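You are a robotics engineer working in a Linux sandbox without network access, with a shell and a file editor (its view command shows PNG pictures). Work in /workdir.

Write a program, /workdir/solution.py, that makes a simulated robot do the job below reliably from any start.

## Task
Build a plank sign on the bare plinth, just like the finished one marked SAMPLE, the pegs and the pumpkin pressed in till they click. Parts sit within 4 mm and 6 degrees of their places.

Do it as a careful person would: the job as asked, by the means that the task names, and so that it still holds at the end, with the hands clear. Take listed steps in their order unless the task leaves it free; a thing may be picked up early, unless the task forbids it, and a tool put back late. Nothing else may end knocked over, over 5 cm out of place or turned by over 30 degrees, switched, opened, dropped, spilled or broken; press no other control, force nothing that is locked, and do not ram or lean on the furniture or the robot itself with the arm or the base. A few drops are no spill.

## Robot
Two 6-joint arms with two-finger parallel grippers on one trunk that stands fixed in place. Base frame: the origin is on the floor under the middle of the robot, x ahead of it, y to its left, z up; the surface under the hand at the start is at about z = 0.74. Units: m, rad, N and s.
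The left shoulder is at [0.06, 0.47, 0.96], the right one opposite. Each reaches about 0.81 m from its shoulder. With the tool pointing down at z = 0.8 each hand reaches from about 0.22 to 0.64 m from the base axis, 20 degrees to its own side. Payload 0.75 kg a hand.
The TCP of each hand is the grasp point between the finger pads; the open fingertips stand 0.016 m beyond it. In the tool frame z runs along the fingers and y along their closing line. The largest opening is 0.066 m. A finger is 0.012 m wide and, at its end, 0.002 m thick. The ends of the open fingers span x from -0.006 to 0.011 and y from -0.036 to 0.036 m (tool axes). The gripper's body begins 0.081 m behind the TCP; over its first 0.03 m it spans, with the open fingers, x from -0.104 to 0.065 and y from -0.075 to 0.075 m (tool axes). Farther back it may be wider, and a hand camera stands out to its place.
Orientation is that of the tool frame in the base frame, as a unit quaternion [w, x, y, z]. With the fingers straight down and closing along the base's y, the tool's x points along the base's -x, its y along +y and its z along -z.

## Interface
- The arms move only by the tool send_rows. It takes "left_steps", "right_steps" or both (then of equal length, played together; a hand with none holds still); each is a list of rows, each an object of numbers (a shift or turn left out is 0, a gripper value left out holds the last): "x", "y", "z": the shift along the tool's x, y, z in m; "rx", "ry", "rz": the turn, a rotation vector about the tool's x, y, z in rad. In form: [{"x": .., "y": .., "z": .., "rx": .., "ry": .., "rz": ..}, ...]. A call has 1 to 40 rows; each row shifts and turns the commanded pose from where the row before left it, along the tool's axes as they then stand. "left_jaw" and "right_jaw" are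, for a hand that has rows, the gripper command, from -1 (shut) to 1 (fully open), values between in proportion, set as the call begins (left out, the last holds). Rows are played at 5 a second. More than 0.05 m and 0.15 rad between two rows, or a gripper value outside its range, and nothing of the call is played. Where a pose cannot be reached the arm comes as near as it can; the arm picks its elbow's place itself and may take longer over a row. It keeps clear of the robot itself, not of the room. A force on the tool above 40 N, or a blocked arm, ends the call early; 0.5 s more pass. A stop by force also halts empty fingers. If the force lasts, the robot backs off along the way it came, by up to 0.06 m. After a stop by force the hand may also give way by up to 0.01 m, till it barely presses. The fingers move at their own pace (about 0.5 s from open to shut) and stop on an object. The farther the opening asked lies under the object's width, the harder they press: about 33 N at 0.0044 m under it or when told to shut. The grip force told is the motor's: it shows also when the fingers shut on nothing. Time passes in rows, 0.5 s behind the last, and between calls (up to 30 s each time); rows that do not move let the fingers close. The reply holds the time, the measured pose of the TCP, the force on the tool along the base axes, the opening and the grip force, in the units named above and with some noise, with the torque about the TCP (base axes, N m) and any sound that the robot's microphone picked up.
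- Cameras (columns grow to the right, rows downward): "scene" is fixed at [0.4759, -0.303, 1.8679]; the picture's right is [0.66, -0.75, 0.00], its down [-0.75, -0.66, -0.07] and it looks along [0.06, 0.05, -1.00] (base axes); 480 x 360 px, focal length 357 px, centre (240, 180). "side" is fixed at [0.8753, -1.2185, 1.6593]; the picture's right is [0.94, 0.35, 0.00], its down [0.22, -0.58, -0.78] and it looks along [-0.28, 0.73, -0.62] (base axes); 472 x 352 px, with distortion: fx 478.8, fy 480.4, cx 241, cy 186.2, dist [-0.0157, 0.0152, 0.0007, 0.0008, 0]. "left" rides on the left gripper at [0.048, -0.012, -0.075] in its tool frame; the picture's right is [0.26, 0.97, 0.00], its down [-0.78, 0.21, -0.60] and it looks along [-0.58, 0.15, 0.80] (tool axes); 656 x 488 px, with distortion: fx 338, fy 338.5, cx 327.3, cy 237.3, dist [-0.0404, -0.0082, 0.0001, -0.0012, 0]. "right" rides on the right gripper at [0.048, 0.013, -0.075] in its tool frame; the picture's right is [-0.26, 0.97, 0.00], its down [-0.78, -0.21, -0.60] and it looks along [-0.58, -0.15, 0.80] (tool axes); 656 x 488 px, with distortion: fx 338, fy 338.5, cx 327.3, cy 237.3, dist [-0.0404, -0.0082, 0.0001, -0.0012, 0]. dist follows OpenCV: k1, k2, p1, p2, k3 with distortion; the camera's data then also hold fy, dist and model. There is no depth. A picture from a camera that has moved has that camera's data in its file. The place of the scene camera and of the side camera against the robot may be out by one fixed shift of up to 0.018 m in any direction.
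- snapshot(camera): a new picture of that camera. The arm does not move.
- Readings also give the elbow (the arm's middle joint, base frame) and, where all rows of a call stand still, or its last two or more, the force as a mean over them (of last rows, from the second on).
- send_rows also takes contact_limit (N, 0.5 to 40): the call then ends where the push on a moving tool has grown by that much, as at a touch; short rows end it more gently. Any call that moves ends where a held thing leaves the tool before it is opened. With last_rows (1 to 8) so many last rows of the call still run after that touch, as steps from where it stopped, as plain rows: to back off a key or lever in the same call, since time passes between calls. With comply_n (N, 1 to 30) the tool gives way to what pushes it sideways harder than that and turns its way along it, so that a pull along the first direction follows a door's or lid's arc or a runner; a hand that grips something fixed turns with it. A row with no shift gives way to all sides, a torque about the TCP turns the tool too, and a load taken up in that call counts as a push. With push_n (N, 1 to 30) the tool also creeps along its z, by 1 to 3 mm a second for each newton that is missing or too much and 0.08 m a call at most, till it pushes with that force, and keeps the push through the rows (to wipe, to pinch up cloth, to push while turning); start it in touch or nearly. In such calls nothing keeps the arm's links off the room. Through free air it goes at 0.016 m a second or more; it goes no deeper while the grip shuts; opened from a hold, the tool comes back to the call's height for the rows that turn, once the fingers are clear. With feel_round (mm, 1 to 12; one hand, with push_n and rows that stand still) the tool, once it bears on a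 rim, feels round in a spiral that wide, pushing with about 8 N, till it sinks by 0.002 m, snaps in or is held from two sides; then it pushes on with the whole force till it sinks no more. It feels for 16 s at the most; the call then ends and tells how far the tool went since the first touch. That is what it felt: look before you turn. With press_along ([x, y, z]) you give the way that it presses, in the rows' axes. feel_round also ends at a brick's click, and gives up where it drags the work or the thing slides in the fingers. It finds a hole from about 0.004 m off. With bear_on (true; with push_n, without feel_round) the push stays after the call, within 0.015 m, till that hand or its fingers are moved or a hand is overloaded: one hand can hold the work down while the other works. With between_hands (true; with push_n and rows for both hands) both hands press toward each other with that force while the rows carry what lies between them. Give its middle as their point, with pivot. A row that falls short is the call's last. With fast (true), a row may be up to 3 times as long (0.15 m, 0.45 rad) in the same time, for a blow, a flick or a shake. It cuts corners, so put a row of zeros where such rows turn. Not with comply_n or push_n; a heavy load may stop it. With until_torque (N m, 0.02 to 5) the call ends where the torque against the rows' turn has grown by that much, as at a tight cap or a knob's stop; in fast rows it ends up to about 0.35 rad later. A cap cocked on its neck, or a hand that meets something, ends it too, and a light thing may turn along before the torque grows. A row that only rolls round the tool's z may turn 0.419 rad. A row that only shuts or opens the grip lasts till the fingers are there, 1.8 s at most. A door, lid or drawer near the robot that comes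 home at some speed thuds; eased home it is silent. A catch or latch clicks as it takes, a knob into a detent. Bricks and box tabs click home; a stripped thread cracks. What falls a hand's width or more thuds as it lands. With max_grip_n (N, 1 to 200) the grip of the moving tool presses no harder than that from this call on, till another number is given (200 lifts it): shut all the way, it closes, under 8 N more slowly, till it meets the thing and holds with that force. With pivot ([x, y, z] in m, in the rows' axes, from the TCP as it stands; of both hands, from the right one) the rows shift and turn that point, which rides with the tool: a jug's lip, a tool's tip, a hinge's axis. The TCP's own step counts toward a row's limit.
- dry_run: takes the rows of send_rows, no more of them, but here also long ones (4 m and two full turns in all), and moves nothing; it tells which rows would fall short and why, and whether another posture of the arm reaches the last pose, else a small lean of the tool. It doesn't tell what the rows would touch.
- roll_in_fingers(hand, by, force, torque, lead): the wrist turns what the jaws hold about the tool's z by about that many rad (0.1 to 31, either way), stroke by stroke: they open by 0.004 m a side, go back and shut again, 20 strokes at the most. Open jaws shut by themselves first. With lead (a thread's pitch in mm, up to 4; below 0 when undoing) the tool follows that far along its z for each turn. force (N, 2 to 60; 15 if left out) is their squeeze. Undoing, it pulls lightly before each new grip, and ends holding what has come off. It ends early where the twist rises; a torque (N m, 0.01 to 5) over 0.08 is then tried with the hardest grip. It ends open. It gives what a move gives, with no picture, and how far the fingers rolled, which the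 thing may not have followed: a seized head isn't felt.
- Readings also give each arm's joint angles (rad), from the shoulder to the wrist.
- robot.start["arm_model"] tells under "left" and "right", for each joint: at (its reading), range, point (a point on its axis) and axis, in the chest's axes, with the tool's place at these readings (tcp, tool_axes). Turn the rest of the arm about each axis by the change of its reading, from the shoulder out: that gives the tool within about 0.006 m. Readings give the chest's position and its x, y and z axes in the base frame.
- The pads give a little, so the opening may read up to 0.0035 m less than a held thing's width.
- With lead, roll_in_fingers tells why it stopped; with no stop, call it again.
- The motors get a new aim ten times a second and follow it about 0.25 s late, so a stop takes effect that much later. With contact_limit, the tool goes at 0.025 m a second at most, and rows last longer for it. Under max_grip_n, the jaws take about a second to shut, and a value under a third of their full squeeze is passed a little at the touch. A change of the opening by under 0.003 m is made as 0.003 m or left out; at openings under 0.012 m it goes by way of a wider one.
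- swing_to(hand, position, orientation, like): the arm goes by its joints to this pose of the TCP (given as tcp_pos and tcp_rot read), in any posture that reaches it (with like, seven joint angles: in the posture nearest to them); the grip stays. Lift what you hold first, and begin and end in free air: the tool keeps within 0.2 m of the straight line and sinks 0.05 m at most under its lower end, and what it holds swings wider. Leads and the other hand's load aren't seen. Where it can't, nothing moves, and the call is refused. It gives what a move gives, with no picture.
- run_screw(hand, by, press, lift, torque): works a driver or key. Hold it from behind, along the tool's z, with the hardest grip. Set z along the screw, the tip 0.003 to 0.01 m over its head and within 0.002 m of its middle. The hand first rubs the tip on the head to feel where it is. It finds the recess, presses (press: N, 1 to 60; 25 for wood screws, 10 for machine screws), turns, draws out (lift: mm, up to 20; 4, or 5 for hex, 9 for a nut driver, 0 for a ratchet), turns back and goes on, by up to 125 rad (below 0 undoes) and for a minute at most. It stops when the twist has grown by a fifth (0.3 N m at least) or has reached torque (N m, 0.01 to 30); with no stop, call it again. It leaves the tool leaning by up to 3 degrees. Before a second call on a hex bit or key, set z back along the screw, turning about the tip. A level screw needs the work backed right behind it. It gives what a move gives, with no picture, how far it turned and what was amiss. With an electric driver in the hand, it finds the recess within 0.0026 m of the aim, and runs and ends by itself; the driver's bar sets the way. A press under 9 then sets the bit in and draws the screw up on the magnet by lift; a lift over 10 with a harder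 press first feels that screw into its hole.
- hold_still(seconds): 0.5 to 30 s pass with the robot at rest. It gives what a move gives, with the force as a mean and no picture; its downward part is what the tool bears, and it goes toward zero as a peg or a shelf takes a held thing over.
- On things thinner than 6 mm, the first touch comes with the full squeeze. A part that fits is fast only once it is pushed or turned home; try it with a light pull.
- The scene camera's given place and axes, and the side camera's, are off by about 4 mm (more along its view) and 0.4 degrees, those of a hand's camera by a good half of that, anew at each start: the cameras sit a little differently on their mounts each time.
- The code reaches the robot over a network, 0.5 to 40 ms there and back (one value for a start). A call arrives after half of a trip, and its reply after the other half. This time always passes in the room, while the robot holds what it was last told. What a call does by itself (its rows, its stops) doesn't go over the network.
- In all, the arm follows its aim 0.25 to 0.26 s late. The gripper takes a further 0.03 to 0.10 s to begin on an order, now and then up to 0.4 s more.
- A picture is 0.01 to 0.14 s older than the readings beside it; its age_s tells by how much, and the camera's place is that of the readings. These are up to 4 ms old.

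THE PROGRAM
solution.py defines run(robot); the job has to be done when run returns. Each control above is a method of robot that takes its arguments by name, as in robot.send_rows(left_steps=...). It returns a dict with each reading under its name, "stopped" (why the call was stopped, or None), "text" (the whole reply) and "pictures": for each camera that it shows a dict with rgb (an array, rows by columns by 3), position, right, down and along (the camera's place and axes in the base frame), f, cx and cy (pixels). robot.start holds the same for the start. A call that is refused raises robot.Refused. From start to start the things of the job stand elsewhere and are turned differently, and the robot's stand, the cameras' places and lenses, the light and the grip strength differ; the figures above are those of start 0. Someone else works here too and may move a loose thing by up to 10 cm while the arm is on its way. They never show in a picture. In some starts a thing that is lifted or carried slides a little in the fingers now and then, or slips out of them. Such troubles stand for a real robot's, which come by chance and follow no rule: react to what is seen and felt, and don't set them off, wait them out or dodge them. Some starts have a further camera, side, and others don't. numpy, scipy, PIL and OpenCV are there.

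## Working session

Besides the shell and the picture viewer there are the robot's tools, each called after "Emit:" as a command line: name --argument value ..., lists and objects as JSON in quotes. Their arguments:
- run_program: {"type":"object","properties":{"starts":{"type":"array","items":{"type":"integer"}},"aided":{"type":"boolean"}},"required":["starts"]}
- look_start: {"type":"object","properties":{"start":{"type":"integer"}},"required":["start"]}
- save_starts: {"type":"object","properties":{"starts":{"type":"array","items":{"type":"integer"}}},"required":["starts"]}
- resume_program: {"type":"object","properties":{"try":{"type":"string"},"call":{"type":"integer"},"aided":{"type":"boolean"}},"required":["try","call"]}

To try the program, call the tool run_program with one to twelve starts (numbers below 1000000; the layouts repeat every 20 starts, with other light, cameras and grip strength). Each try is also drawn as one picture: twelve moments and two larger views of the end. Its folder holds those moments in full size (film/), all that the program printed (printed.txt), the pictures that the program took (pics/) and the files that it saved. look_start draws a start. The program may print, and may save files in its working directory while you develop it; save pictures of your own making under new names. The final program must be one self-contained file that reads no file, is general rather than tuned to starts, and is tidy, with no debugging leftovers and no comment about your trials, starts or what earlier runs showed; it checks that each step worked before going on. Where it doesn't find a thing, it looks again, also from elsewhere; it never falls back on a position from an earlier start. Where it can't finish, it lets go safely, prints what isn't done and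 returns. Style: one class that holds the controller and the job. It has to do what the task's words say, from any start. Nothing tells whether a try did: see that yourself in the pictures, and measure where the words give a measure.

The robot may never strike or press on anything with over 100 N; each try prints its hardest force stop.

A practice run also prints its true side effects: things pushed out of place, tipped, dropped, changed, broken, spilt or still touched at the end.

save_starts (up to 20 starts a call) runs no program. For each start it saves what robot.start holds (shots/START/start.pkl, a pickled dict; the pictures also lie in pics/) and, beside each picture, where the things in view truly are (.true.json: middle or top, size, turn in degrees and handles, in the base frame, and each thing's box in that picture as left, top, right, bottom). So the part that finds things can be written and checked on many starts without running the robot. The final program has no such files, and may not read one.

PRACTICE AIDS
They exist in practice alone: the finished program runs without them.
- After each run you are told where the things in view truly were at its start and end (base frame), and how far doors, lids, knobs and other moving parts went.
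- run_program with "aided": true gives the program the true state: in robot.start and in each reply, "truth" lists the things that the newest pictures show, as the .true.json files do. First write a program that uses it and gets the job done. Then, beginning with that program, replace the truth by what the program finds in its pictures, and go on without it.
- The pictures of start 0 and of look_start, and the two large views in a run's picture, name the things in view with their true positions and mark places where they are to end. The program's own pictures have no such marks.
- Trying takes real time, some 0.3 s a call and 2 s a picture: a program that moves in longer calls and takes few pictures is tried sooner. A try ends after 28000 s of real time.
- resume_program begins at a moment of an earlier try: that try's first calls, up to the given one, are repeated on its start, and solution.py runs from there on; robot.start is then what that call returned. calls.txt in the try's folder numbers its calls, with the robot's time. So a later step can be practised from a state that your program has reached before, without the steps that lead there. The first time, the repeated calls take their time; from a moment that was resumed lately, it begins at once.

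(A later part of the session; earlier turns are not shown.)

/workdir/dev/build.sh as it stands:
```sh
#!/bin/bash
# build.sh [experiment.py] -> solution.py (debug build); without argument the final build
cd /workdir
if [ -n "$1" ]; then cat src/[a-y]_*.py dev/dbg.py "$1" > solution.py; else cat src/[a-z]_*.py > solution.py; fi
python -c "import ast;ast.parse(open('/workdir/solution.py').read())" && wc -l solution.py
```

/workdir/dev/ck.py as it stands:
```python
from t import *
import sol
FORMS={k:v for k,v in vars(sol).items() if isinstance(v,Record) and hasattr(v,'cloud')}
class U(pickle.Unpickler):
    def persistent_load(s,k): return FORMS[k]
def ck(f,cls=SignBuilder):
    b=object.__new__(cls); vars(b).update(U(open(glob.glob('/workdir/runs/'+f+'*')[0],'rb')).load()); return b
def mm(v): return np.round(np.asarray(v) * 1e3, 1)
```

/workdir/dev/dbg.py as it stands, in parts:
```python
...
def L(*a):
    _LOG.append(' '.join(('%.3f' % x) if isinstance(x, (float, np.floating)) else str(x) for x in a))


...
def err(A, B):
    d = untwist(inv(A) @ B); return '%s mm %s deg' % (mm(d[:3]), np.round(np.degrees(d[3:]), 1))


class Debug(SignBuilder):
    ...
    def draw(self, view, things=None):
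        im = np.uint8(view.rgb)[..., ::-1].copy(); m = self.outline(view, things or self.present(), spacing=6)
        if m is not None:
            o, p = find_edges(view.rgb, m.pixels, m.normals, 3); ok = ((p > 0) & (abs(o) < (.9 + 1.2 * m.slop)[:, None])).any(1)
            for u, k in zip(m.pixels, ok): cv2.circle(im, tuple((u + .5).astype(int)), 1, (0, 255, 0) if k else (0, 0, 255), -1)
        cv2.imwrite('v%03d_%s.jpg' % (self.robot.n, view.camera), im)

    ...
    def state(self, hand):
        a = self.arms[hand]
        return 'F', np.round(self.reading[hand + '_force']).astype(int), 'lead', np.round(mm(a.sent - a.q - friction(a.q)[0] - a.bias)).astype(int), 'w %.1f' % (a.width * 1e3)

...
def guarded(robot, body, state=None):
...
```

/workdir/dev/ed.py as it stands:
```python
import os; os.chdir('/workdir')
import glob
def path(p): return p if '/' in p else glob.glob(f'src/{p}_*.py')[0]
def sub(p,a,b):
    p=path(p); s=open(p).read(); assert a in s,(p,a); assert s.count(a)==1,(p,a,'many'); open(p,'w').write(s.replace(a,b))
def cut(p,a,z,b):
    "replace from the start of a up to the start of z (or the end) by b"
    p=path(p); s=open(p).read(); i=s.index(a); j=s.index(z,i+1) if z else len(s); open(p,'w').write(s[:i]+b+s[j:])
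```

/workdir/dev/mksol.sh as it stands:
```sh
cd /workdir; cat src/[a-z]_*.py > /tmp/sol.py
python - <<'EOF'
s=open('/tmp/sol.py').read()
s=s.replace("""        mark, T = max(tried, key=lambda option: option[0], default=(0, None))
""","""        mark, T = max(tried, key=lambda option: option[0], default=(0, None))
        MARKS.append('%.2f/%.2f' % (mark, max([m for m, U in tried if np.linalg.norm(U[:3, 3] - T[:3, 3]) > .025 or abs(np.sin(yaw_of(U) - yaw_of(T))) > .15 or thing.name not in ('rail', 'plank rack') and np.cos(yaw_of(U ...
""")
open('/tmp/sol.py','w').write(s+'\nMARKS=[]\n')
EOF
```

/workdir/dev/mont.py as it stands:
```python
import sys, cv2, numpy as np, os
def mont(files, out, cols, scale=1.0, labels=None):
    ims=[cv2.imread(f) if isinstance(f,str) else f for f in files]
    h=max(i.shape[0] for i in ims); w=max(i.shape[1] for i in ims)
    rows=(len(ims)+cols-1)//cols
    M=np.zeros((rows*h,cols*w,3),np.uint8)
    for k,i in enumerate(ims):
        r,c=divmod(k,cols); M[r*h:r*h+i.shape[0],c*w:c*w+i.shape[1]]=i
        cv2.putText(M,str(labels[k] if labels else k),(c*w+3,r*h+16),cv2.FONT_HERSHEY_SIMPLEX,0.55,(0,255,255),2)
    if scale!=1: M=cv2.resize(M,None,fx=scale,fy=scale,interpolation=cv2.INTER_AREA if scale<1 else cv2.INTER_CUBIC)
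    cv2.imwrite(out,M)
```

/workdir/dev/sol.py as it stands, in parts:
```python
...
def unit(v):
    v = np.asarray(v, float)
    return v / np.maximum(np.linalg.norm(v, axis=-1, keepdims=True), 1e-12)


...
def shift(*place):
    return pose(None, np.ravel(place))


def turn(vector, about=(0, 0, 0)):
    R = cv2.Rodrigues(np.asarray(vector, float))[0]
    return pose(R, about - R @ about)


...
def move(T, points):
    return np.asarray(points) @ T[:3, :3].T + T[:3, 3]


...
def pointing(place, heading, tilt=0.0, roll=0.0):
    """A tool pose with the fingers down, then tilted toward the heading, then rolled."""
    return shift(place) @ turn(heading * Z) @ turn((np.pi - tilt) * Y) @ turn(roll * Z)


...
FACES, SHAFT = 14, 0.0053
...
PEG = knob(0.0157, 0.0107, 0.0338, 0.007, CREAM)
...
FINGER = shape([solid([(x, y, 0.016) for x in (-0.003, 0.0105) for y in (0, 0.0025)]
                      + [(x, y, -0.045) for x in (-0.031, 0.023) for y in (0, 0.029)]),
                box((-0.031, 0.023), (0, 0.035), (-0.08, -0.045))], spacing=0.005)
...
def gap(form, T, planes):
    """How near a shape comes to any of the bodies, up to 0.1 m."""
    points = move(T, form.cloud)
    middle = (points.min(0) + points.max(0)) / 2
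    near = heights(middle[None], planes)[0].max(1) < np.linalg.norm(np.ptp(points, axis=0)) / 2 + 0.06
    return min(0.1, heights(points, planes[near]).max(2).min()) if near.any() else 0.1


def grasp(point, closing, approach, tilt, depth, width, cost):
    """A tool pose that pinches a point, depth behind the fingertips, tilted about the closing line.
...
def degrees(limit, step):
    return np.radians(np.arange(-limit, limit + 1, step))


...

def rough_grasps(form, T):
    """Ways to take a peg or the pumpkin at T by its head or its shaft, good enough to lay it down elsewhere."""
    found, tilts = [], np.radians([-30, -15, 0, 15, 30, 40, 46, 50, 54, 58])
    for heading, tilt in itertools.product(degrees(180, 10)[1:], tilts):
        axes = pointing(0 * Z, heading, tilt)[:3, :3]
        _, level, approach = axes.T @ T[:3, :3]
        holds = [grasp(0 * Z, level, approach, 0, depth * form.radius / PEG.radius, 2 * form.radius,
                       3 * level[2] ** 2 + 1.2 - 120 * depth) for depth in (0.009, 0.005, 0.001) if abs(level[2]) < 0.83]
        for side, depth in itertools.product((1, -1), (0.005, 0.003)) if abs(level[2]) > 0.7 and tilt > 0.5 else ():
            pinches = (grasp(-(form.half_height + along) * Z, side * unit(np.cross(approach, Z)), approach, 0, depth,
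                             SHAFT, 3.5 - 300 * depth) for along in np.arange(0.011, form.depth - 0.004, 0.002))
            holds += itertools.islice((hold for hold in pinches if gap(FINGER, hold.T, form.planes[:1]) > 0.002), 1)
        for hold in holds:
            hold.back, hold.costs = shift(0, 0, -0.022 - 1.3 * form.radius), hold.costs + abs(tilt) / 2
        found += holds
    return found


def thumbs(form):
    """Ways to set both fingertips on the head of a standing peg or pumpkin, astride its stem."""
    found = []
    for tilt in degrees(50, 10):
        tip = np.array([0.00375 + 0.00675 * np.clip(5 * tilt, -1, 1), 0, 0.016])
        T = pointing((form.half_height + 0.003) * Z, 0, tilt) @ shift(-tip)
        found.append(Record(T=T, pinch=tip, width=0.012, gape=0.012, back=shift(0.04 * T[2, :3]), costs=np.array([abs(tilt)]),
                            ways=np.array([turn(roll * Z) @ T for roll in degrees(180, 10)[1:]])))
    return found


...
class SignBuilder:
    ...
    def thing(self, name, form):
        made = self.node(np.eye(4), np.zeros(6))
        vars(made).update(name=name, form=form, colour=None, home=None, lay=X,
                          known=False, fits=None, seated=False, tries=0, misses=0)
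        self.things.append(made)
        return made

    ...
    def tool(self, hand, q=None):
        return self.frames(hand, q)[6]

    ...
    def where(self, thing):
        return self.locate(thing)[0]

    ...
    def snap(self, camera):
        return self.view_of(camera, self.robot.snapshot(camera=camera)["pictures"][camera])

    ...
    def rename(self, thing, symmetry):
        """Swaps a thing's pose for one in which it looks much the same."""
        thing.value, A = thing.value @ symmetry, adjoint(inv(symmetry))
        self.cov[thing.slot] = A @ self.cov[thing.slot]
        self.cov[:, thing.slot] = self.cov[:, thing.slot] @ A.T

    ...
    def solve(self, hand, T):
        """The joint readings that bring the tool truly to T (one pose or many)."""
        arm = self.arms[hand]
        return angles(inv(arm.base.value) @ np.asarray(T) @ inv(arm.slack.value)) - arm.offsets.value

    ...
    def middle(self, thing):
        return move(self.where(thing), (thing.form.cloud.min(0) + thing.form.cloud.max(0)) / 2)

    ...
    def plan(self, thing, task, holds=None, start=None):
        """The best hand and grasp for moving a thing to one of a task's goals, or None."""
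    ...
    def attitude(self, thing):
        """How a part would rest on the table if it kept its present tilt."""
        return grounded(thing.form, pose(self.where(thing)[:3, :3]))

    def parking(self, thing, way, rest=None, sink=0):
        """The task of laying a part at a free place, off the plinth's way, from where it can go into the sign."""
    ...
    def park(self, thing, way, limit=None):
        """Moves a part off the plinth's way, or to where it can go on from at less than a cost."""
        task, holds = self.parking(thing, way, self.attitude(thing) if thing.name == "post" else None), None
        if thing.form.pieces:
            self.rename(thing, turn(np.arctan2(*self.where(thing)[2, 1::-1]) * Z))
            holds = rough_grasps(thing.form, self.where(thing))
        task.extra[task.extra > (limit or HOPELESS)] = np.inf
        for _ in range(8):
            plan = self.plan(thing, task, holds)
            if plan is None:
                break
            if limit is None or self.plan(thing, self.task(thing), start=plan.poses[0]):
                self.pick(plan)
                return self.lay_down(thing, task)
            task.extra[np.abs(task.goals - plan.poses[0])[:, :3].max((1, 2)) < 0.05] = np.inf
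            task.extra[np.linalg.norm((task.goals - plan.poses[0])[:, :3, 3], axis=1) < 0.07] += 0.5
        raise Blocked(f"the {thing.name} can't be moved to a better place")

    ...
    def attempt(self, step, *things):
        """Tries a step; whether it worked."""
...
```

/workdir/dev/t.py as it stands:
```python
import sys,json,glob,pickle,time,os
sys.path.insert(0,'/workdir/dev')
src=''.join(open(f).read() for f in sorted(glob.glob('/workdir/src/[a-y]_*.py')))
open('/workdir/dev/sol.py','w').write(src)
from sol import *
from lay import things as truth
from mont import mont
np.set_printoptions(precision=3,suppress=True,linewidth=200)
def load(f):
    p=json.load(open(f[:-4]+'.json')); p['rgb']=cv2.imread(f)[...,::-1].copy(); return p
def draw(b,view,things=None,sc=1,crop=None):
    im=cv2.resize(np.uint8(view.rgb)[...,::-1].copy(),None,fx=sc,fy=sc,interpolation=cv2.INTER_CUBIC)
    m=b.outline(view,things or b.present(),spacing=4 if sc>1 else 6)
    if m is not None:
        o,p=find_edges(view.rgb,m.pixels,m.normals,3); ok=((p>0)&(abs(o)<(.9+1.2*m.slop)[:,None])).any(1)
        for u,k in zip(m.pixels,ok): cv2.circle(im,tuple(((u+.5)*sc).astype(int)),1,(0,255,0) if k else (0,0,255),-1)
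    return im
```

```bash
cd /workdir/dev; cat > e_.py <<'EOF'
from ed import *
cut('b','def rough_grasps','def thumbs','''def rough_grasps(form, T):
    """Ways to take a peg or the pumpkin at T by its head or its shaft, good enough to lay it down elsewhere."""
    found, clear = [], 0.022 + 1.3 * form.radius
    for heading, tilt in itertools.product(degrees(180, 10)[1:], np.radians([-30, -15, 0, 15, 30, 40, 43, 46, 50, 54])):
        axes = pointing(0 * Z, heading, tilt)[:3, :3]
        _, level, approach = axes.T @ T[:3, :3]
        for depth in (0.009, 0.005, 0.001) if abs(level[2]) < 0.83 else ():
            found.append(grasp(0 * Z, level, approach, 0, depth * form.radius / PEG.radius, 2 * form.radius,
                               3 * level[2] ** 2 + 1.2 - 120 * depth + abs(tilt) / 2))
            found[-1].back = shift(clear * axes[2])
        for side, depth in itertools.product((1, -1), (0.005, 0.003)) if abs(level[2]) > 0.7 and tilt > 0.5 else ():
            for along in np.arange(0.011, form.depth - 0.004, 0.002):
                hold = grasp(-(form.half_height + along) * Z, side * unit(np.cross(approach, Z)), approach, 0, depth,
                             SHAFT, 3.5 - 300 * depth + tilt / 2)
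                if gap(FINGER, hold.T, form.planes[:1]) > 0.002:
                    found.append(Record(**vars(hold), back=shift(-clear * Z)))
                    break
    return found


''')
sub('i','''        task, holds = self.parking(thing, way, self.attitude(thing) if thing.name == "post" else None), None
        if thing.form.pieces:
            self.rename(thing, turn(np.arctan2(*self.where(thing)[2, 1::-1]) * Z))
            holds = rough_grasps(thing.form, self.where(thing))
''','''        task, holds = self.parking(thing, way, self.attitude(thing) if thing.name == "post" else None), None
        if thing.form.pieces:
            self.rename(thing, turn(np.arctan2(*self.where(thing)[2, 1::-1]) * Z))
            holds, task.sink = rough_grasps(thing.form, self.where(thing)), 0.003
''')
EOF
python e_.py; cd ..; sh dev/mksol.sh; cd dev; cat > t23.py <<'EOF'
from ck import *
import sol
for f,name,drop in (('057_start207/ck_128','pumpkin',0),('057_start207/ck_128','pumpkin',1),('055_start196/ck_344','peg',0),('055_start187/ck_1*pumpkin','pumpkin',1)):
    b=ck(f); t=max([x for x in b.things if x.name==name],key=lambda x:b.where(x)[0,3])
    if drop:
        for p in b.pegs: p.known=False
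    b.rename(t, turn(np.arctan2(*b.where(t)[2, 1::-1]) * Z)); T=b.where(t)
    t0=time.time(); holds=rough_grasps(t.form,T); t1=time.time()
    task=b.parking(t,[b.where(b.plinth)],sink=.003)
    p=b.plan(t,task,holds); print(f,T[:3,3],T[:3,2],len(holds),sum(h.width==SHAFT for h in holds),'%.1fs %.1fs'%(t1-t0,time.time()-t1))
    if p:
        W=T@p.way; q=b.solve(p.hand,W); print('  ',p.hand,'cost %.1f'%p.cost,'w',p.hold.width,'at',mm(move(p.hold.T,p.hold.pinch)),'pinch',mm(p.hold.pinch),'z',W[:3,2],'y',W[:3,1],'q',q,'to',p.poses[0][:3,3])
EOF
python t23.py
```

```text
057_start207/ck_128 [ 0.675 -0.062  0.762] [-0.411  0.906  0.098] 882 162 0.4s 2.9s
   right cost 7.4 w 0.0053 at [  0.    0.  -28.5] pinch [ 3.5  0.  13. ] z [ 0.522  0.438 -0.731] y [0.71  0.25  0.658] q [0.519 1.209 0.686 0.222 0.477 1.461] to [ 0.57  -0.27   0.761]
057_start207/ck_128 [ 0.675 -0.062  0.762] [-0.411  0.906  0.098] 882 162 0.4s 3.2s
   right cost 6.9 w 0.0053 at [  0.    0.  -28.5] pinch [ 3.5  0.  11. ] z [ 0.522  0.438 -0.731] y [0.71  0.25  0.658] q [0.519 1.221 0.666 0.218 0.485 1.465] to [ 0.54  -0.21   0.761]
055_start196/ck_344 [ 0.703 -0.115  0.756] [-0.23   0.97   0.084] 1037 377 0.6s 7.1s
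   right cost 7.3 w 0.0053 at [  0.    0.  -27.7] pinch [ 3.5  0.  13. ] z [ 0.676  0.246 -0.695] y [-0.695 -0.103 -0.712] q [ 0.511  1.192  0.77  -0.34   0.429 -1.008] to [ 0.3   -0.33   0.755]
055_start187/ck_1*pumpkin [ 0.667 -0.067  0.756] [-0.404  0.907  0.118] 878 158 0.4s 2.8s
```

```bash
cd /workdir; ls runs/057_start207/ck_* runs/055_start196/ck_3*; cat dev/dbg.py; cat dev/x10.py; cat dev/x2.py
```

```text
runs/055_start196/ck_319_mount_rail.pkl
runs/055_start196/ck_344_mount_peg.pkl
runs/055_start196/ck_356_mount_peg.pkl
runs/055_start196/ck_366_mount_peg.pkl
runs/057_start207/ck_047_draw_near.pkl
runs/057_start207/ck_062_drag.pkl
runs/057_start207/ck_076_mount_pumpkin.pkl
runs/057_start207/ck_082_mount_post.pkl
runs/057_start207/ck_103_mount_post.pkl
runs/057_start207/ck_128_mount_pumpkin.pkl
runs/057_start207/ck_139_mount_pumpkin.pkl
runs/057_start207/ck_145_mount_pumpkin.pkl
runs/057_start207/ck_152_end.pkl


# ================================================================ development only
import time as _time, pickle as _pickle, io as _io, traceback as _tb, os as _os
np.set_printoptions(precision=3, suppress=True, linewidth=200)
_FORMS = {k: v for k, v in list(globals().items()) if isinstance(v, Record) and hasattr(v, 'cloud')}
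_LOG = []


def L(*a):
    _LOG.append(' '.join(('%.3f' % x) if isinstance(x, (float, np.floating)) else str(x) for x in a))


class _P(_pickle.Pickler):
    def persistent_id(self, o):
        if isinstance(o, Record):
            return next((k for k, v in _FORMS.items() if v is o), None)


class _U(_pickle.Unpickler):
    def persistent_load(self, k):
        return _FORMS[k]


class Spy:
    def __init__(s, robot):
        s.r, s.start, s.Refused, s.n, s.truth, s.t = robot, robot.start, robot.Refused, 0, {}, 0

    def __getattr__(s, name):
        def call(**k):
            s.n += 1
            r = getattr(s.r, name)(**k)
            s.t = r.get('time_s', s.t)
            if r.get('truth'): s.truth = r['truth']
            if r.get('stopped'): L('   STOP', s.n, r['stopped'])
            if r.get('heard'): L('   HEARD', s.n, r['heard'])
            return r
        return call


def mm(v): return np.round(np.asarray(v) * 1e3, 1)
def err(A, B):
    d = untwist(inv(A) @ B); return '%s mm %s deg' % (mm(d[:3]), np.round(np.degrees(d[3:]), 1))


class Debug(SignBuilder):
    def __init__(self, robot, state=None):
        if state is None:
            super().__init__(Spy(robot))
        else:
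            self.robot = Spy(robot); d = _U(open(state, 'rb')).load(); self.robot.n = d.pop('_n'); vars(self).update(d)
            self.take_in(robot.start)
            for a in self.arms.values():
                for k, v in dict(bias=np.zeros(6), give=np.zeros(6), gain=.9).items(): vars(a).setdefault(k, v)

    def save(self, name):
        d = {k: v for k, v in vars(self).items() if k not in ('robot', 'last')}; d['trouble'] = None; d['_n'] = self.robot.n
        d['reading'] = {k: v for k, v in d['reading'].items() if k != 'pictures'}
        with open('ck_%03d_%s.pkl' % (self.robot.n, name), 'wb') as f: _P(f).dump(d)

    def draw(self, view, things=None):
        im = np.uint8(view.rgb)[..., ::-1].copy(); m = self.outline(view, things or self.present(), spacing=6)
        if m is not None:
            o, p = find_edges(view.rgb, m.pixels, m.normals, 3); ok = ((p > 0) & (abs(o) < (.9 + 1.2 * m.slop)[:, None])).any(1)
            for u, k in zip(m.pixels, ok): cv2.circle(im, tuple((u + .5).astype(int)), 1, (0, 255, 0) if k else (0, 0, 255), -1)
        cv2.imwrite('v%03d_%s.jpg' % (self.robot.n, view.camera), im)

    def study(self, view):
        C = self.eye(view)[0]
        if view.camera != 'scene' and KEEP: self.save('pre'); _pickle.dump((view.camera, view.lens), open('pic_%03d.pkl' % self.robot.n, 'wb'))
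        super().study(view)
        d = untwist(inv(C) @ self.eye(view)[0])
        L('  see', self.robot.n, view.camera, 'd %.1fmm %.1fdeg' % (np.linalg.norm(d[:3]) * 1e3, np.degrees(np.linalg.norm(d[3:]))),
          'ok:', sum(t.fits is True for t in self.present()), 'bad:', [t.name for t in self.present() if t.fits is False])
        self.draw(view)
        return view


    def attempt(self, step, *things):
        r = super().attempt(step, *things)
        if not r and self.trouble is not getattr(self, 'last', 0):
            self.last = self.trouble; TROUBLES.append('%d:%s' % (self.robot.n, str(self.trouble)[:70]))
            L('!!', self.robot.n, self.trouble, '@', '>'.join(f.name for f in _tb.extract_tb(self.trouble.__traceback__) if f.name not in ('f', 'attempt')))
        return r

    def state(self, hand):
        a = self.arms[hand]
        return 'F', np.round(self.reading[hand + '_force']).astype(int), 'lead', np.round(mm(a.sent - a.q - friction(a.q)[0] - a.bias)).astype(int), 'w %.1f' % (a.width * 1e3)

    def guide(self, thing, poses, step=0.004, force=0, point=(0, 0, 0), **k):
        if SOFT and thing.form.pieces and force in (8, 12, 15): return
        r = super().guide(thing, poses, step, force, point, **k)
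        R = self.where(self.plinth)[:3, :3]
        L('  guide', self.robot.n, 'f', force, 'miss', mm(self.miss(thing, poses[-1], point) @ R),
          'rot', np.round(np.degrees(untwist(self.where(thing) @ inv(poses[-1]))[3:] @ R), 1), *self.state(thing.parent))
        if FILM and force < 5 and thing.name in ("plank", "rail"): self.draw(self.snap(OTHER[thing.parent]))
        return r

    def settle(self, hand, T, *a, **k):
        n = self.robot.n; r = super().settle(hand, T, *a, **k)
        L('  settle', self.robot.n, 'tries', self.robot.n - n, 'left %.1f' % (r * 1e3))
        return r

    def steer(self, hand, poses, step=0.012, tremble=4, push=None):
        super().steer(hand, poses, step, tremble, push)
        if push and not self.arms[hand].held:
            L('  push', self.robot.n, 'f', -push[0][2], 'miss', mm(move(self.tool(hand), push[1]) - move(poses[-1], push[1])), 'z %.1f' % (1e3 * move(self.tool(hand), push[1])[2]))
            if FILM: self.draw(self.snap(hand))

    def jaws(self, hand, width):
        super().jaws(hand, width)
        if width == 0: L('  shut', self.robot.n, 'w %.1f' % (self.arms[hand].width * 1e3), 'grip', self.reading[hand + '_gripper_force'])

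    def watch(self, thing, partners, points, goal, within):
        before = thing.value
        try: super().watch(thing, partners, points, goal, within)
        finally: L('  watch', self.robot.n, 'in hand', err(before, thing.value), 'scatter', [float(mm(self.scatter(self.drift(thing, p, x)[:2]))) for p, x in zip(partners, points)])

    def take_hold(self, plan):
        h = plan.hold
        L('  hold', plan.hand, 'cost %.1f' % getattr(plan, 'cost', 0), 'at', mm(move(h.T, h.pinch)), 'z', np.round(h.T[:3, 2], 2), 'y', np.round(h.T[:3, 1], 2), 'skew %.0f' % np.degrees(np.arcsin(abs((self.where(plan.thing) @ plan.way)[2, 1]))))
        super().take_hold(plan)
        if FILM: self.draw(self.snap(plan.hand))

    def mount(self, thing):
        L('> mount', thing.name, '@%d t=%.0f' % (self.robot.n, self.robot.t)); self.save('mount_' + thing.name)
        super().mount(thing)
        self.true_sign([thing])

    def true_sign(self, things=None):
        T = self.robot.truth; T = T.get('things', []) if isinstance(T, dict) else T
        P = [t for t in T if 'bare' in t['name']]
        for thing in things or []:
            L('  est', thing.name, thing.fits, err(self.nearest_goal(thing), self.where(thing)))
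        if P:
            P = flat(*P[0]['centre'][:2], np.radians(P[0]['yaw']))
            for t in T:
                c = move(inv(P), t['centre'])
                if abs(c[0]) < .14 and abs(c[1]) < .06 and 'bare' not in t['name'] and (things is None or min(np.linalg.norm(self.middle(x) - t['centre']) for x in things) < .025):
                    L('  true', t['name'], np.round(mm(c)), round(np.degrees(wrap(np.radians(t['yaw']) - yaw_of(P)))), t['tilt'])

    def nearest_goal(self, thing):
        W = self.where(thing)
        return min(self.task(thing).goals, key=lambda G: np.linalg.norm((G - W) * (.05, .05, .05, 1)))


KEEP = FILM = SOFT = False
TROUBLES = []


def traced(name, show=None):
    def f(self, *a, **k):
        t0, n0 = _time.process_time(), self.robot.n
        names = [getattr(x, 'name', x) for x in a if isinstance(x, str) or hasattr(x, 'name')]
        L('>', name, *names, '@%d t=%.0f' % (n0, self.robot.t))
        if name in CHECKPOINTS: self.save(name)
        try:
            r = getattr(SignBuilder, name)(self, *a, **k)
        except Exception as e:
            L('!', name, repr(e)); raise
        if show: L('<', name, show(self, r, *a), 'cpu %.1f' % (_time.process_time() - t0))
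        return r
    if hasattr(SignBuilder, name): setattr(Debug, name, f)


CHECKPOINTS = ('drag', 'draw_near')
for _n in ('survey', 'search', 'sort_planks', 'find_groove', 'draw_near', 'draw_rack', 'drag', 'park', 'pick', 'recover', 'release', 'thumb'):
    traced(_n)
traced('find', lambda s, r, v, t, *a: (r, s.where(t)[:3, 3], round(np.degrees(yaw_of(s.where(t))))))
traced('orient'); traced('at_home', lambda s, r, t: r)
traced('fit_part', lambda s, r, v, t, *a: (r, s.where(t)[:3, 3], s.where(t)[:3, 2]))


def guarded(robot, body, state=None):
    t0 = _time.time(); b = Debug(robot, state)
    try:
        body(b)
    except Exception:
        L(' > '.join(f.name for f in _tb.extract_tb(__import__('sys').exc_info()[2])[2:]), _tb.format_exc().split('\n')[-4:]); print(_tb.format_exc().split('\n')[-2][:200])
    b.save('end'); print(TROUBLES[:12])
    print('calls', b.robot.n, 'sim %.0f real %.0f cpu %.0f' % (b.robot.t, _time.time() - t0, _time.process_time()))
    open('log.txt', 'w').write('\n'.join(_LOG) + '\n')

KEEP = True
class Off(Debug):
    def tap(self, thing, top, point, tight):
        self.taps = getattr(self, 'taps', 0) + 1; super().tap(thing, shift(0, -0.012 * (self.taps < 8), 0) @ top, point, tight)
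    def compare(self, thing):
        T = self.robot.truth; T = T.get('things', []) if isinstance(T, dict) else T
        P = [t for t in T if 'bare' in t['name']][0]; P = flat(*P['centre'][:2], np.radians(P['yaw']))
        t = min((t for t in T if 'post' in t['name']), key=lambda t: np.linalg.norm(self.middle(thing) - t['centre']))
        E = inv(self.where(self.plinth))
        L('  cmp', self.robot.n, 'true', mm(move(inv(P), t['centre'])), t['tilt'], 'est', mm(move(E, self.middle(thing))), np.round(np.degrees((E @ self.where(thing))[:2, 2]), 1), thing.fits)
    def study(self, view):
        super().study(view)
        if self.arms['right'].held: self.compare(self.arms['right'].held)
        return view
def run(robot):
    global Debug
    Debug = Off
    guarded(robot, lambda b: b.attempt(b.mount, [p for p in b.posts if not p.seated][0]), '/workdir/runs/057_start208/ck_152_mount_post.pkl')

FILM = False
def run(robot):
    guarded(robot, lambda b: b.run())
```

```bash
cd /workdir; cat > dev/x11.py <<'EOF'

FILM = True
def body(b):
    if b.pumpkin.seated:
        b.attempt(b.persist, b.mount, max(b.pegs, key=lambda p: b.middle(p)[0]))
    else:
        b.attempt(b.persist, b.mount, b.pumpkin)
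def run(robot):
    far = robot.start['time_s']
    guarded(robot, body, CK)
EOF
cp dev/x11.py dev/x12.py; echo "CK='/workdir/runs/057_start207/ck_128_mount_pumpkin.pkl'" >> dev/x12.py; bash dev/build.sh dev/x12.py
```

```text
2626 solution.py
```

Emit:
resume_program --try "057_start207" --call 128 --aided true

```text
start 207: the program ran to its end; ended at 519 s after 49 calls; force stops 0; side effects: none; picture: runs/060_start207/film.png
truly, at the start (base frame, m): bare sign plinth middle [0.465, 0.094, 0.753], turned 0.0 degrees; grooved post middle [0.397, -0.252, 0.856], turned -158.0 degrees; grooved post middle [0.431, -0.336, 0.856], turned -68.0 degrees; green plank middle [0.456, 0.31, 0.764], turned -77.0 degrees; orange plank middle [0.558, 0.333, 0.764], turned -77.0 degrees; white plank middle [0.355, 0.288, 0.764], turned -77.0 degrees; red plank middle [0.507, 0.322, 0.764], turned -77.0 degrees; yellow plank middle [0.406, 0.299, 0.764], turned -77.0 degrees; sign cap rail middle [0.3, -0.066, 0.748], turned 140.0 degrees; cream pumpkin peg middle [0.59, -0.124, 0.754], turned 167.0 degrees; cream pumpkin peg middle [0.487, -0.09, 0.754], turned 167.0 degrees; orange wooden pumpkin middle [0.68, -0.07, 0.762], turned -65.0 degrees; plank rack middle [0.456, 0.31, 0.746], turned -77.0 degrees; post and peg rack middle [0.368, -0.313, 0.758], turned -68.0 degrees; finished sample sign middle [0.814, 0.288, 0.867], turned -48.0 degrees
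truly, at the end (base frame, m): bare sign plinth middle [0.365, 0.039, 0.753], turned 2.0 degrees; grooved post middle [0.265, 0.057, 0.846], turned 1.0 degrees; grooved post middle [0.464, 0.064, 0.846], turned -178.0 degrees; green plank middle [0.456, 0.31, 0.764], turned -77.0 degrees; orange plank middle [0.558, 0.333, 0.764], turned -77.0 degrees; white plank middle [0.355, 0.288, 0.764], turned -77.0 degrees; red plank middle [0.507, 0.322, 0.764], turned -77.0 degrees; yellow plank middle [0.406, 0.299, 0.764], turned -77.0 degrees; sign cap rail middle [0.576, 0.537, 0.748], turned 180.0 degrees; cream pumpkin peg middle [0.59, -0.124, 0.754], turned 167.0 degrees; cream pumpkin peg middle [0.487, -0.09, 0.754], turned 167.0 degrees; orange wooden pumpkin middle [0.684, -0.063, 0.761], turned 7.0 degrees; post and peg rack middle [0.368, -0.313, 0.758], turned -68.0 degrees; finished sample sign middle [0.814, 0.288, 0.867], turned -48.0 degrees
['141:the grasp missed the pumpkin', '144:the pumpkin has shifted', '155:the pumpkin is not where it should be', '174:the grasp missed the pumpkin', '177:the pumpkin has shifted', "177:the pumpkin can't be moved to a better place"]
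calls 177 sim 519 real 152 cpu 25
```

```bash
cd /workdir; cat runs/060_start207/log.txt | cut -c1-190; ls runs/060_start207/*.jpg | xargs -n1 basename | tr '\n' ' '; cat dev/m.py
```

```text
> mount pumpkin @128 t=0
> park pumpkin @128 t=0
> pick @128 t=0
  hold right cost 7.9 at [  0.    0.  -28.5] z [-0.75  0.66  0.11] y [0.66 0.75 0.  ] skew 41
  see 132 right d 0.8mm 0.1deg ok: 3 bad: []
  settle 135 tries 1 left 1.6
  settle 138 tries 3 left 8.5
  shut 139 w 0.0 grip 23.600
! pick Trouble('the grasp missed the pumpkin')
! park Trouble('the grasp missed the pumpkin')
!! 141 the grasp missed the pumpkin @ mount>mount>fetch>park>pick>grab>take_hold>take_hold
> recover left @141 t=429
> recover right @141 t=429
> mount pumpkin @141 t=429
> park pumpkin @141 t=429
> pick @141 t=429
  hold right cost 8.1 at [  0.    0.  -28.5] z [-0.75  0.66  0.11] y [0.66 0.75 0.  ] skew 41
  see 144 right d 0.3mm 0.0deg ok: 3 bad: []
! pick Trouble('the pumpkin has shifted')
! park Trouble('the pumpkin has shifted')
!! 144 the pumpkin has shifted @ mount>mount>fetch>park>pick>grab>take_hold>take_hold>close_in
> recover left @144 t=435
> recover right @144 t=435
> mount pumpkin @144 t=435
> park pumpkin @144 t=435
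> pick @144 t=435
  hold right cost 6.8 at [  0.    0.  -28.5] z [-0.73  0.68  0.07] y [0.68 0.73 0.  ] skew 43
  see 146 right d 0.4mm 0.0deg ok: 3 bad: []
  settle 149 tries 1 left 1.2
  settle 152 tries 3 left 9.2
  shut 153 w 0.0 grip 25.800
! pick Trouble('the pumpkin is not where it should be')
! park Trouble('the pumpkin is not where it should be')
!! 155 the pumpkin is not where it should be @ mount>mount>fetch>park>pick>grab>take_hold>take_hold>lose
> recover left @155 t=458
> recover right @155 t=458
> mount pumpkin @155 t=458
> at_home pumpkin @155 t=458
< at_home False cpu 0.0
> search pumpkin @158 t=468
  see 161 right d 1.0mm 0.2deg ok: 8 bad: ['rail']
  see 163 right d 0.7mm 0.1deg ok: 6 bad: []
> fit_part pumpkin @163 t=481
< fit_part (True, array([ 0.676, -0.053,  0.762]), array([-0.313,  0.944, -0.109])) cpu 2.3
> park pumpkin @163 t=481
> pick @163 t=481
  hold right cost 8.0 at [  0.    0.  -26.5] z [-0.7   0.63  0.33] y [0.67 0.74 0.  ] skew 42
  see 165 right d 0.8mm 0.0deg ok: 3 bad: []
  settle 168 tries 1 left 0.9
  settle 171 tries 3 left 7.1
  shut 172 w 0.0 grip 25.800
! pick Trouble('the grasp missed the pumpkin')
! park Trouble('the grasp missed the pumpkin')
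!! 174 the grasp missed the pumpkin @ mount>mount>fetch>park>pick>grab>take_hold>take_hold
> recover left @174 t=513
> recover right @174 t=513
> mount pumpkin @174 t=513
> park pumpkin @174 t=513
> pick @174 t=513
  hold right cost 7.6 at [  0.    0.  -26.5] z [-0.71  0.67  0.21] y [0.68 0.73 0.  ] skew 43
  see 177 right d 0.2mm 0.0deg ok: 3 bad: []
! pick Trouble('the pumpkin has shifted')
! park Trouble('the pumpkin has shifted')
!! 177 the pumpkin has shifted @ mount>mount>fetch>park>pick>grab>take_hold>take_hold>close_in
> recover left @177 t=519
> recover right @177 t=519
> mount pumpkin @177 t=519
> park pumpkin @177 t=519
! park Blocked("the pumpkin can't be moved to a better place")
!! 177 the pumpkin can't be moved to a better place @ mount>mount>fetch>park
> recover left @177 t=519
> recover right @177 t=519
v132_right.jpg v144_right.jpg v146_right.jpg v161_right.jpg v163_right.jpg v165_right.jpg v177_right.jpg import sys,glob
from mont import mont
run=glob.glob(f'/workdir/runs/{sys.argv[1]}*')[0]; cols=int(sys.argv[2]); sc=float(sys.argv[3])
fs=[]
for a in sys.argv[4:]:
    if '-' in a:
        lo,hi=map(int,a.split('-')); fs+=[f for f in sorted(glob.glob(run+'/v*.jpg')) if lo<=int(f.split('/')[-1][1:].split('_')[0])<=hi]
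    else: fs+=sorted(glob.glob(run+'/v%03d*.jpg'%int(a)))
mont(fs,'/workdir/dev/a.png',cols,sc,[f.split('/')[-1][:-4] for f in fs])
```

```bash
cd /workdir/dev; python m.py 060 3 0.75 132 144 146 163 165 177
```

```text
(no output)
```

View /workdir/dev/a.png

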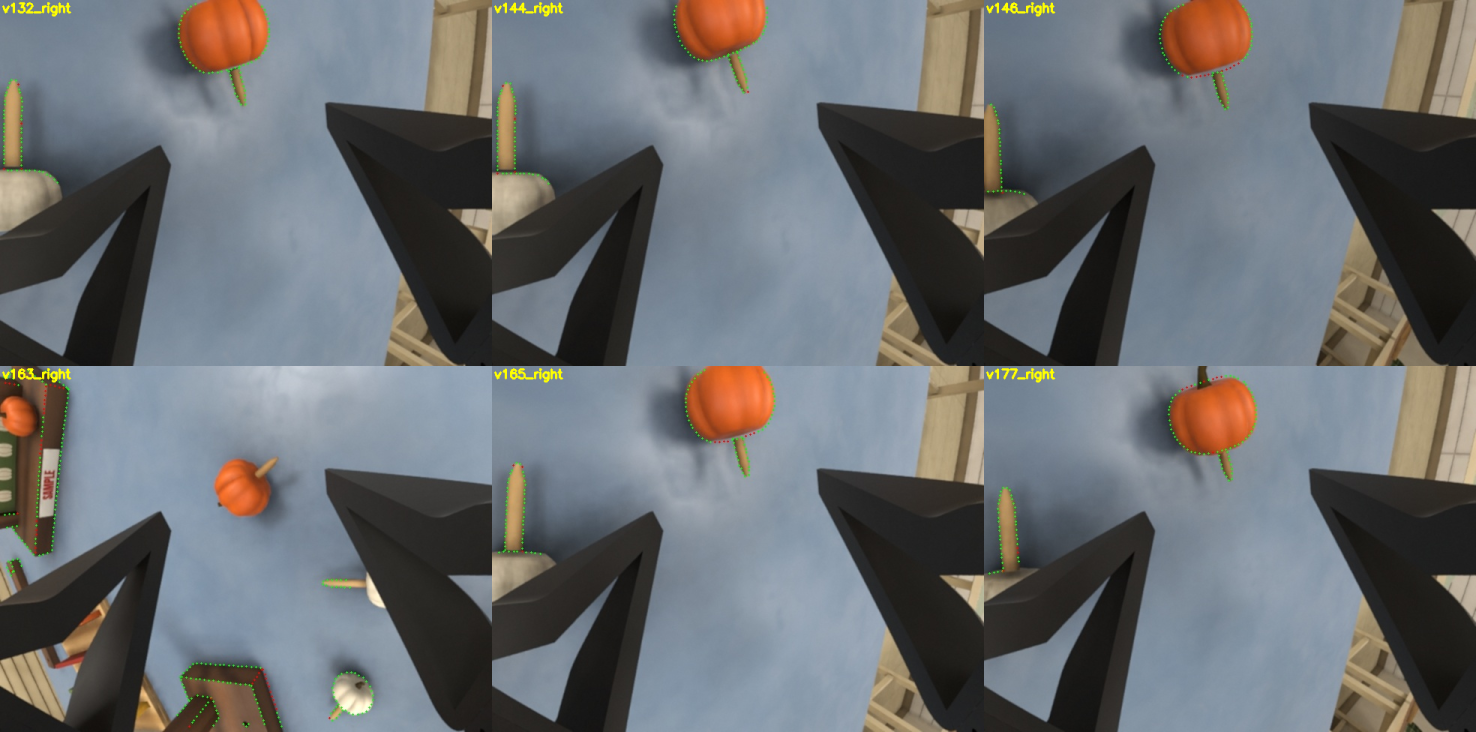

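```bash
cd /workdir; sed -n 1,97p src/f_moving.py; sed -n 135,260p src/f_moving.py; sed -n 133,140p runs/060_start207/calls.txt | cut -c1-300
```

```text
    # ------------------------------------------------------------ moving

    def solve(self, hand, T):
        """The joint readings that bring the tool truly to T (one pose or many)."""
        arm = self.arms[hand]
        return angles(inv(arm.base.value) @ np.asarray(T) @ inv(arm.slack.value)) - arm.offsets.value

    def take_in(self, reply):
        self.reading = {**self.reading, **reply}
        self.sounds += re.findall("[a-z]+", str(reply.get("heard", "")))
        for hand, arm in self.arms.items():
            self.note(hand, self.read_tool(hand))
            arm.width = max(self.reading[hand + "_width"], 0.0)

    def send(self, hand, aims, jaw=None):
        """Plays joint aims as rows."""
        arm = self.arms[hand]
        extra = {} if jaw is None else {hand + "_jaw": float(np.clip(2 * jaw / OPENING - 1, -1, 1))}
        aims = spaced([arm.sent, *np.clip(aims, *AIM_RANGE)], 1.2)
        for first in range(0, len(aims), 40):
            poses = [links(aim)[6] for aim in [arm.sent] + aims[first:first + 40]]
            rows = [dict(zip(("x", "y", "z", "rx", "ry", "rz"), untwist(inv(A) @ B).tolist()))
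                    for A, B in zip(poses, poses[1:])]
            reply = self.robot.send_rows(**{hand + "_steps": rows}, **extra)
            self.take_in(reply)
            arm.sent = aims[first:first + 40][-1]
            if reply["stopped"]:
                arm.sent, arm.anchored = arm.q + friction(arm.q)[0], False
                raise Trouble(f"the {hand} arm was stopped: {reply['stopped']}")
            if arm.held and not self.grips(hand, arm.hold):
                raise Trouble(f"the {arm.held.name} has slipped")
            if "out of reach" in reply["text"]:
                self.anchor(hand)

    def follow(self, hand, path, pace=1.0, tremble=0, push=None):
        """Moves through joint postures, each joint's aim leading it by its friction.

        In a fine move the aims of the large joints tremble, which frees them of friction;
        that fades out over so many last rows. A push is a force and its point in the tool.
        """
        arm, aims = self.arms[hand], []
        postures = spaced([arm.q] + list(path), pace)
        if push:
            postures += postures[-1:] * (3 - len(postures))
            for row, q in enumerate(postures):
                frames = self.frames(hand, q)
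                torques = np.r_[push[0], np.cross(move(frames[6], push[1]), push[0])] @ screws(frames)
                postures[row] = q + torques / STIFFNESS * min(1, (row + 1) / 3)
        postures = [arm.q] * 2 + postures + postures[-1:] * max(tremble, 2)
        for row, (earlier, q) in enumerate(zip(postures, postures[2:]), 1):
            (sag, band), left = friction(q), len(postures) - 2 - row
            lead = np.clip((q - earlier) / (0.016 if tremble else 0.002), -1, 1)
            if tremble:
                lead[:3] += (1 - np.abs(lead[:3])) * np.sin(left * np.pi / 2) * (1.05 + 0.65 * min(1, left / tremble))
            aims.append(q + sag + arm.bias + lead * band)
        self.send(hand, aims)

    def line(self, hand, start, poses, step):
        """The postures that move the tool along straight lines through true poses."""
        points = []
        for A, B in zip([start] + poses, poses):
            count = int((np.abs(untwist(inv(A) @ B)) / ([step] * 3 + [6 * step] * 3)).max()) + 1
            points += [between(A, B, (k + 1) / count) for k in range(count)]
        return self.solve(hand, points)

    def steer(self, hand, poses, step=0.012, tremble=4, push=None):
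        path = self.line(hand, self.tool(hand), poses, step)
        if (path < LOWEST - 0.12).any() or (path > HIGHEST + 0.12).any():
            raise Trouble(f"a line is out of the {hand} arm's reach")
        self.follow(hand, path, tremble=tremble, push=push)

    def settle(self, hand, T, point=(0, 0, 0), within=0.0012, lever=0.04, tries=4, weights=(1, 1, 0.4)):
        """Moves to a pose and learns the joints' sag, till a point that rides with the tool is in place."""
        arm = self.arms[hand]
        for _ in range(tries):
            self.steer(hand, [T], 0.008, tremble=8)
            arm.bias = np.clip(arm.bias + arm.gain * (self.solve(hand, T) - arm.q), -0.025, 0.025)
            arm.gain, now = max(0.35, arm.gain / 2), self.tool(hand)
            error = np.r_[(move(T, point) - move(now, point)) * weights, untwist(T @ inv(now))[3:] * lever]
            if np.linalg.norm(error) < within:
                break
        return np.linalg.norm(error)

    def jaws(self, hand, width):
        self.send(hand, [self.arms[hand].sent] * 2, jaw=width)

    def anchor(self, hand):
        """Tells the robot the pose it is to hold, so that later rows start from a known one."""
        arm = self.arms[hand]
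        T, m = arm.shoulder @ links(arm.sent)[6], arm.sense
        x, y, z, w = Rotation.from_matrix(T[:3, :3]).as_quat().tolist()
        like = np.insert(arm.sent * (m, 1, 1, m, 1, m), 2, 0).tolist()
        self.take_in(self.robot.swing_to(hand=hand, position=T[:3, 3].tolist(), orientation=[w, x, y, z], like=like))
        arm.anchored = True

    # ------------------------------------------------------------ keeping clear

            return np.abs(np.diff(path, axis=0)).max(1).sum()

        if clear(arm.q, goal):
            return [goal]
        trees = exits(arm.q), exits(goal)
        pairs = itertools.product(*trees)
        for attempt in range(300):
            for out, back in sorted(pairs, key=lambda pair: length(pair[0] + pair[1][::-1]))[:100 if attempt == 0 else 5]:
                if clear(out[-1], back[-1]):
                    return out[1:] + back[::-1]
            side, pairs = attempt % 2, []
            way = trees[side][self.rng.integers(len(trees[side]))]
            q = way[-1] + (self.resting(hand) - way[-1]) * self.rng.uniform(0, 0.5) + self.rng.normal(0, 0.2, 6)
            if np.isfinite(strain(q)) and clear(way[-1], q):
                trees[side].append(way + [q])
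                pairs = [(way + [q], other)[::1 - 2 * side] for other in trees[1 - side]]
        return None

    def travel(self, hand, goal):
        """Goes through free air to a posture; the other arm makes way if it has to."""
        other, arm = OTHER[hand], self.arms[hand]
        if np.abs(goal - arm.q).max() < 0.005:
            return
        self.make_way(hand, [goal])
        path = self.route(hand, goal, self.obstacles(arm=other))
        if path is None and self.arms[other].held is None and not self.at_rest(other):
            self.rest(other)
            path = self.route(hand, goal, self.obstacles(arm=other))
        if path is None:
            raise Trouble(f"no clear way for the {hand} arm")
        arm.bias, arm.gain, arm.free_at = np.zeros(6), 0.9, 0
        self.follow(hand, path, pace=0.8 if arm.held else 1.0)

    def make_way(self, hand, postures):
        """Sends the other arm to rest if it is near any of these postures."""
        other, held = OTHER[hand], self.arms[hand].held
        planes = planes_of(self.limbs(other))
        near = min(self.room(hand, q, planes, load=held and (held.form, held.value)) for q in postures) < 0.02
        if near and self.arms[other].held is None and not self.at_rest(other):
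            self.rest(other)

    def resting(self, hand):
        side = np.sign(self.arms[hand].shoulder[1, 3])
        return angles(pointing((0.2, 0.12 * side, 0.15), 0.55 * side))

    def at_rest(self, hand):
        return np.abs(self.arms[hand].q - self.resting(hand)).max() < 0.1

    def rest(self, hand, first=True):
        if not self.at_rest(hand):
            path = self.route(hand, self.resting(hand), self.obstacles(arm=OTHER[hand]))
            if path is None and first:
                self.rest(OTHER[hand], first=False)
                path = self.route(hand, self.resting(hand), self.obstacles(arm=OTHER[hand]))
            if path is None:
                raise Trouble(f"no clear way to rest for the {hand} arm")
            self.follow(hand, path)
        if not self.arms[hand].anchored:
            self.anchor(hand)

    # ------------------------------------------------------------ choosing views

    def viewpoints(self, hand, target, distances):
        """Postures from which a hand's camera sees a point between its open fingers."""
        arm = self.arms[hand]
        bearing = np.arctan2(*(target - arm.shoulder[:3, 3])[1::-1])
        ray = arm.camera[:3, :3] @ unit([0, -0.25, 1])
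        poses = []
        for heading, tilt, roll in itertools.product(np.arange(-3, 4) * 0.5, (-0.3, 0, 0.3, 0.6, 0.9), (0, -1.2, 1.2, 2.4, -2.4)):
            T = pointing(target, bearing + heading, tilt, roll)
            poses += [T @ shift(-arm.camera[:3, 3] - distance * ray) for distance in distances]
        postures = self.solve(hand, poses)
        return postures[strain(postures) < 1]

    def drift(self, what, other, point=(0, 0, 0)):
        """How the unknowns move a point of a hand or thing against another thing."""
        T, J = self.locate(what)
        return (adjoint(shift(-move(T, point))) @ (J - self.locate(other)[1]))[:3]

    def scatter(self, drift):
        """How unsure such a point is."""
        return np.sqrt(np.linalg.eigvalsh(drift @ self.cov @ drift.T)[-1])

    def best_view(self, hand, things, target, distances, avoid=(), unlike=None, facing=None, drift=None):
        """The posture whose picture would tell most about these things, or about one drift; or None.

        It keeps off the postures that the other arm is about to take and off the
        line of sight of an earlier view, and may have to face a given side.
        """
        arm, other = self.arms[hand], OTHER[hand]
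        planes = self.obstacles(arm=other if self.arms[other].held else None)
        planes = np.vstack([planes] + [grown(planes_of(self.limbs(other, q, OPENING)), 0.012) for q in avoid])
        postures, options = self.viewpoints(hand, target, distances), []
        margin = 0.018 + min(0.04, 2 * self.scatter(self.drift(hand, self.plinth)))
        for q in [arm.q] + list(postures[self.rng.permutation(len(postures))]):
            view = Record(camera=hand, lens=self.lenses[hand], q=q, width=OPENING)
            sight = unit(target - self.eye(view)[0][:3, 3])
            if unlike is not None and sight @ unit(target - self.eye(unlike)[0][:3, 3]) > 0.85:
                continue
            if facing is not None and sight @ facing > -0.45 or self.room(hand, q, planes, OPENING) < margin:
                continue
            marks = self.outline(view, things, spacing=10)
            if marks is not None:
                gain = np.eye(len(self.cov)) + weighed(marks, marks.weight) @ marks.across @ self.cov
                worth = np.linalg.slogdet(gain)[1] + 2 * np.log(len(marks.pixels))
                if drift is not None:
                    worth = worth / 4 - 4 * np.log(np.trace(drift @ self.cov @ np.linalg.solve(gain, drift.T)))
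                options.append((worth - 0.7 * np.abs(q - arm.q).max() - 0.5 * (q is not arm.q), q))
            if len(options) >= (50 if drift is None else 110):
                break
        return max(options, key=lambda option: option[0], default=(0, None))[1]

    def look(self, hand, things, target, distances=(0.17, 0.23, 0.3), **wishes):
        """Takes a picture from the best viewpoint and studies it."""
        q = self.best_view(hand, things, target, distances, **wishes)
        return None if q is None else self.look_from(hand, q)

    def look_from(self, hand, q, gape=OPENING):
        """Goes to a posture and studies its picture, with the fingers wide open if there is room for that."""
        arm, roomy = self.arms[hand], self.room(hand, q, self.obstacles(), OPENING) > 0.006
        if not arm.held and not roomy and arm.width > gape + 0.004:
            self.jaws(hand, gape)
        self.travel(hand, q)
        if not arm.held and roomy and arm.width < OPENING - 0.004:
            self.jaws(hand, OPENING)
        return self.study(self.snap(hand))
133 412.9 s send_rows
134 414.1 s send_rows
135 417.0 s send_rows
136 419.8 s send_rows
137 422.1 s send_rows
138 424.4 s send_rows
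139 425.6 s send_rows
140 426.7 s send_rows
```

```bash
cd /workdir; cat > dev/x12.py <<'EOF'

class D2(Debug):
    def steer(self, hand, poses, step=0.012, tremble=4, push=None):
        super().steer(hand, poses, step, tremble, push)
        a = self.arms[hand]
        L('   st', self.robot.n, 'tool err', err(poses[-1], self.tool(hand)), 'dq', np.round(mm(a.q - self.solve(hand, poses[-1]))), 'q', a.q, *self.state(hand), self.reading['text'][-150:] if 'reach' in self.reading['text'] else '')
    def close_in(self, plan):
        T = super().close_in(plan); self.draw(self.snap(plan.hand)); self.draw(self.snap('scene')); return T
def run(robot):
    global Debug
    Debug = D2
    guarded(robot, lambda b: b.attempt(b.mount, b.pumpkin), '/workdir/runs/057_start207/ck_128_mount_pumpkin.pkl')
EOF
bash dev/build.sh dev/x12.py
```

```text
2627 solution.py
```

Emit:
resume_program --try "057_start207" --call 128 --aided true

```text
start 207: the program ran to its end; ended at 430 s after 15 calls; force stops 0; side effects: none; picture: runs/061_start207/film.png
truly, at the start (base frame, m): bare sign plinth middle [0.465, 0.094, 0.753], turned 0.0 degrees; grooved post middle [0.397, -0.252, 0.856], turned -158.0 degrees; grooved post middle [0.431, -0.336, 0.856], turned -68.0 degrees; green plank middle [0.456, 0.31, 0.764], turned -77.0 degrees; orange plank middle [0.558, 0.333, 0.764], turned -77.0 degrees; white plank middle [0.355, 0.288, 0.764], turned -77.0 degrees; red plank middle [0.507, 0.322, 0.764], turned -77.0 degrees; yellow plank middle [0.406, 0.299, 0.764], turned -77.0 degrees; sign cap rail middle [0.3, -0.066, 0.748], turned 140.0 degrees; cream pumpkin peg middle [0.59, -0.124, 0.754], turned 167.0 degrees; cream pumpkin peg middle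 [0.487, -0.09, 0.754], turned 167.0 degrees; orange wooden pumpkin middle [0.68, -0.07, 0.762], turned -65.0 degrees; plank rack middle [0.456, 0.31, 0.746], turned -77.0 degrees; post and peg rack middle [0.368, -0.313, 0.758], turned -68.0 degrees; finished sample sign middle [0.814, 0.288, 0.867], turned -48.0 degrees
truly, at the end (base frame, m): bare sign plinth middle [0.365, 0.039, 0.753], turned 2.0 degrees; grooved post middle [0.265, 0.057, 0.846], turned 1.0 degrees; grooved post middle [0.464, 0.064, 0.846], turned -178.0 degrees; green plank middle [0.456, 0.31, 0.764], turned -77.0 degrees; orange plank middle [0.558, 0.333, 0.764], turned -77.0 degrees; white plank middle [0.355, 0.288, 0.764], turned -77.0 degrees; red plank middle [0.507, 0.322, 0.764], turned -77.0 degrees; yellow plank middle [0.406, 0.299, 0.764], turned -77.0 degrees; sign cap rail middle [0.576, 0.537, 0.748], turned 180.0 degrees; cream pumpkin peg middle [0.59, -0.124, 0.754], turned 167.0 degrees; cream pumpkin peg middle [0.487, -0.09, 0.754], turned 167.0 degrees; orange wooden pumpkin middle [0.684, -0.066, 0.762], turned -2.0 degrees; plank rack middle [0.456, 0.31, 0.746], turned -77.0 degrees; post and peg rack middle [0.368, -0.313, 0.758], turned -68.0 degrees; finished sample sign middle [0.814, 0.288, 0.867], turned -48.0 degrees
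['143:the grasp missed the pumpkin']
calls 143 sim 430 real 42 cpu 5
```

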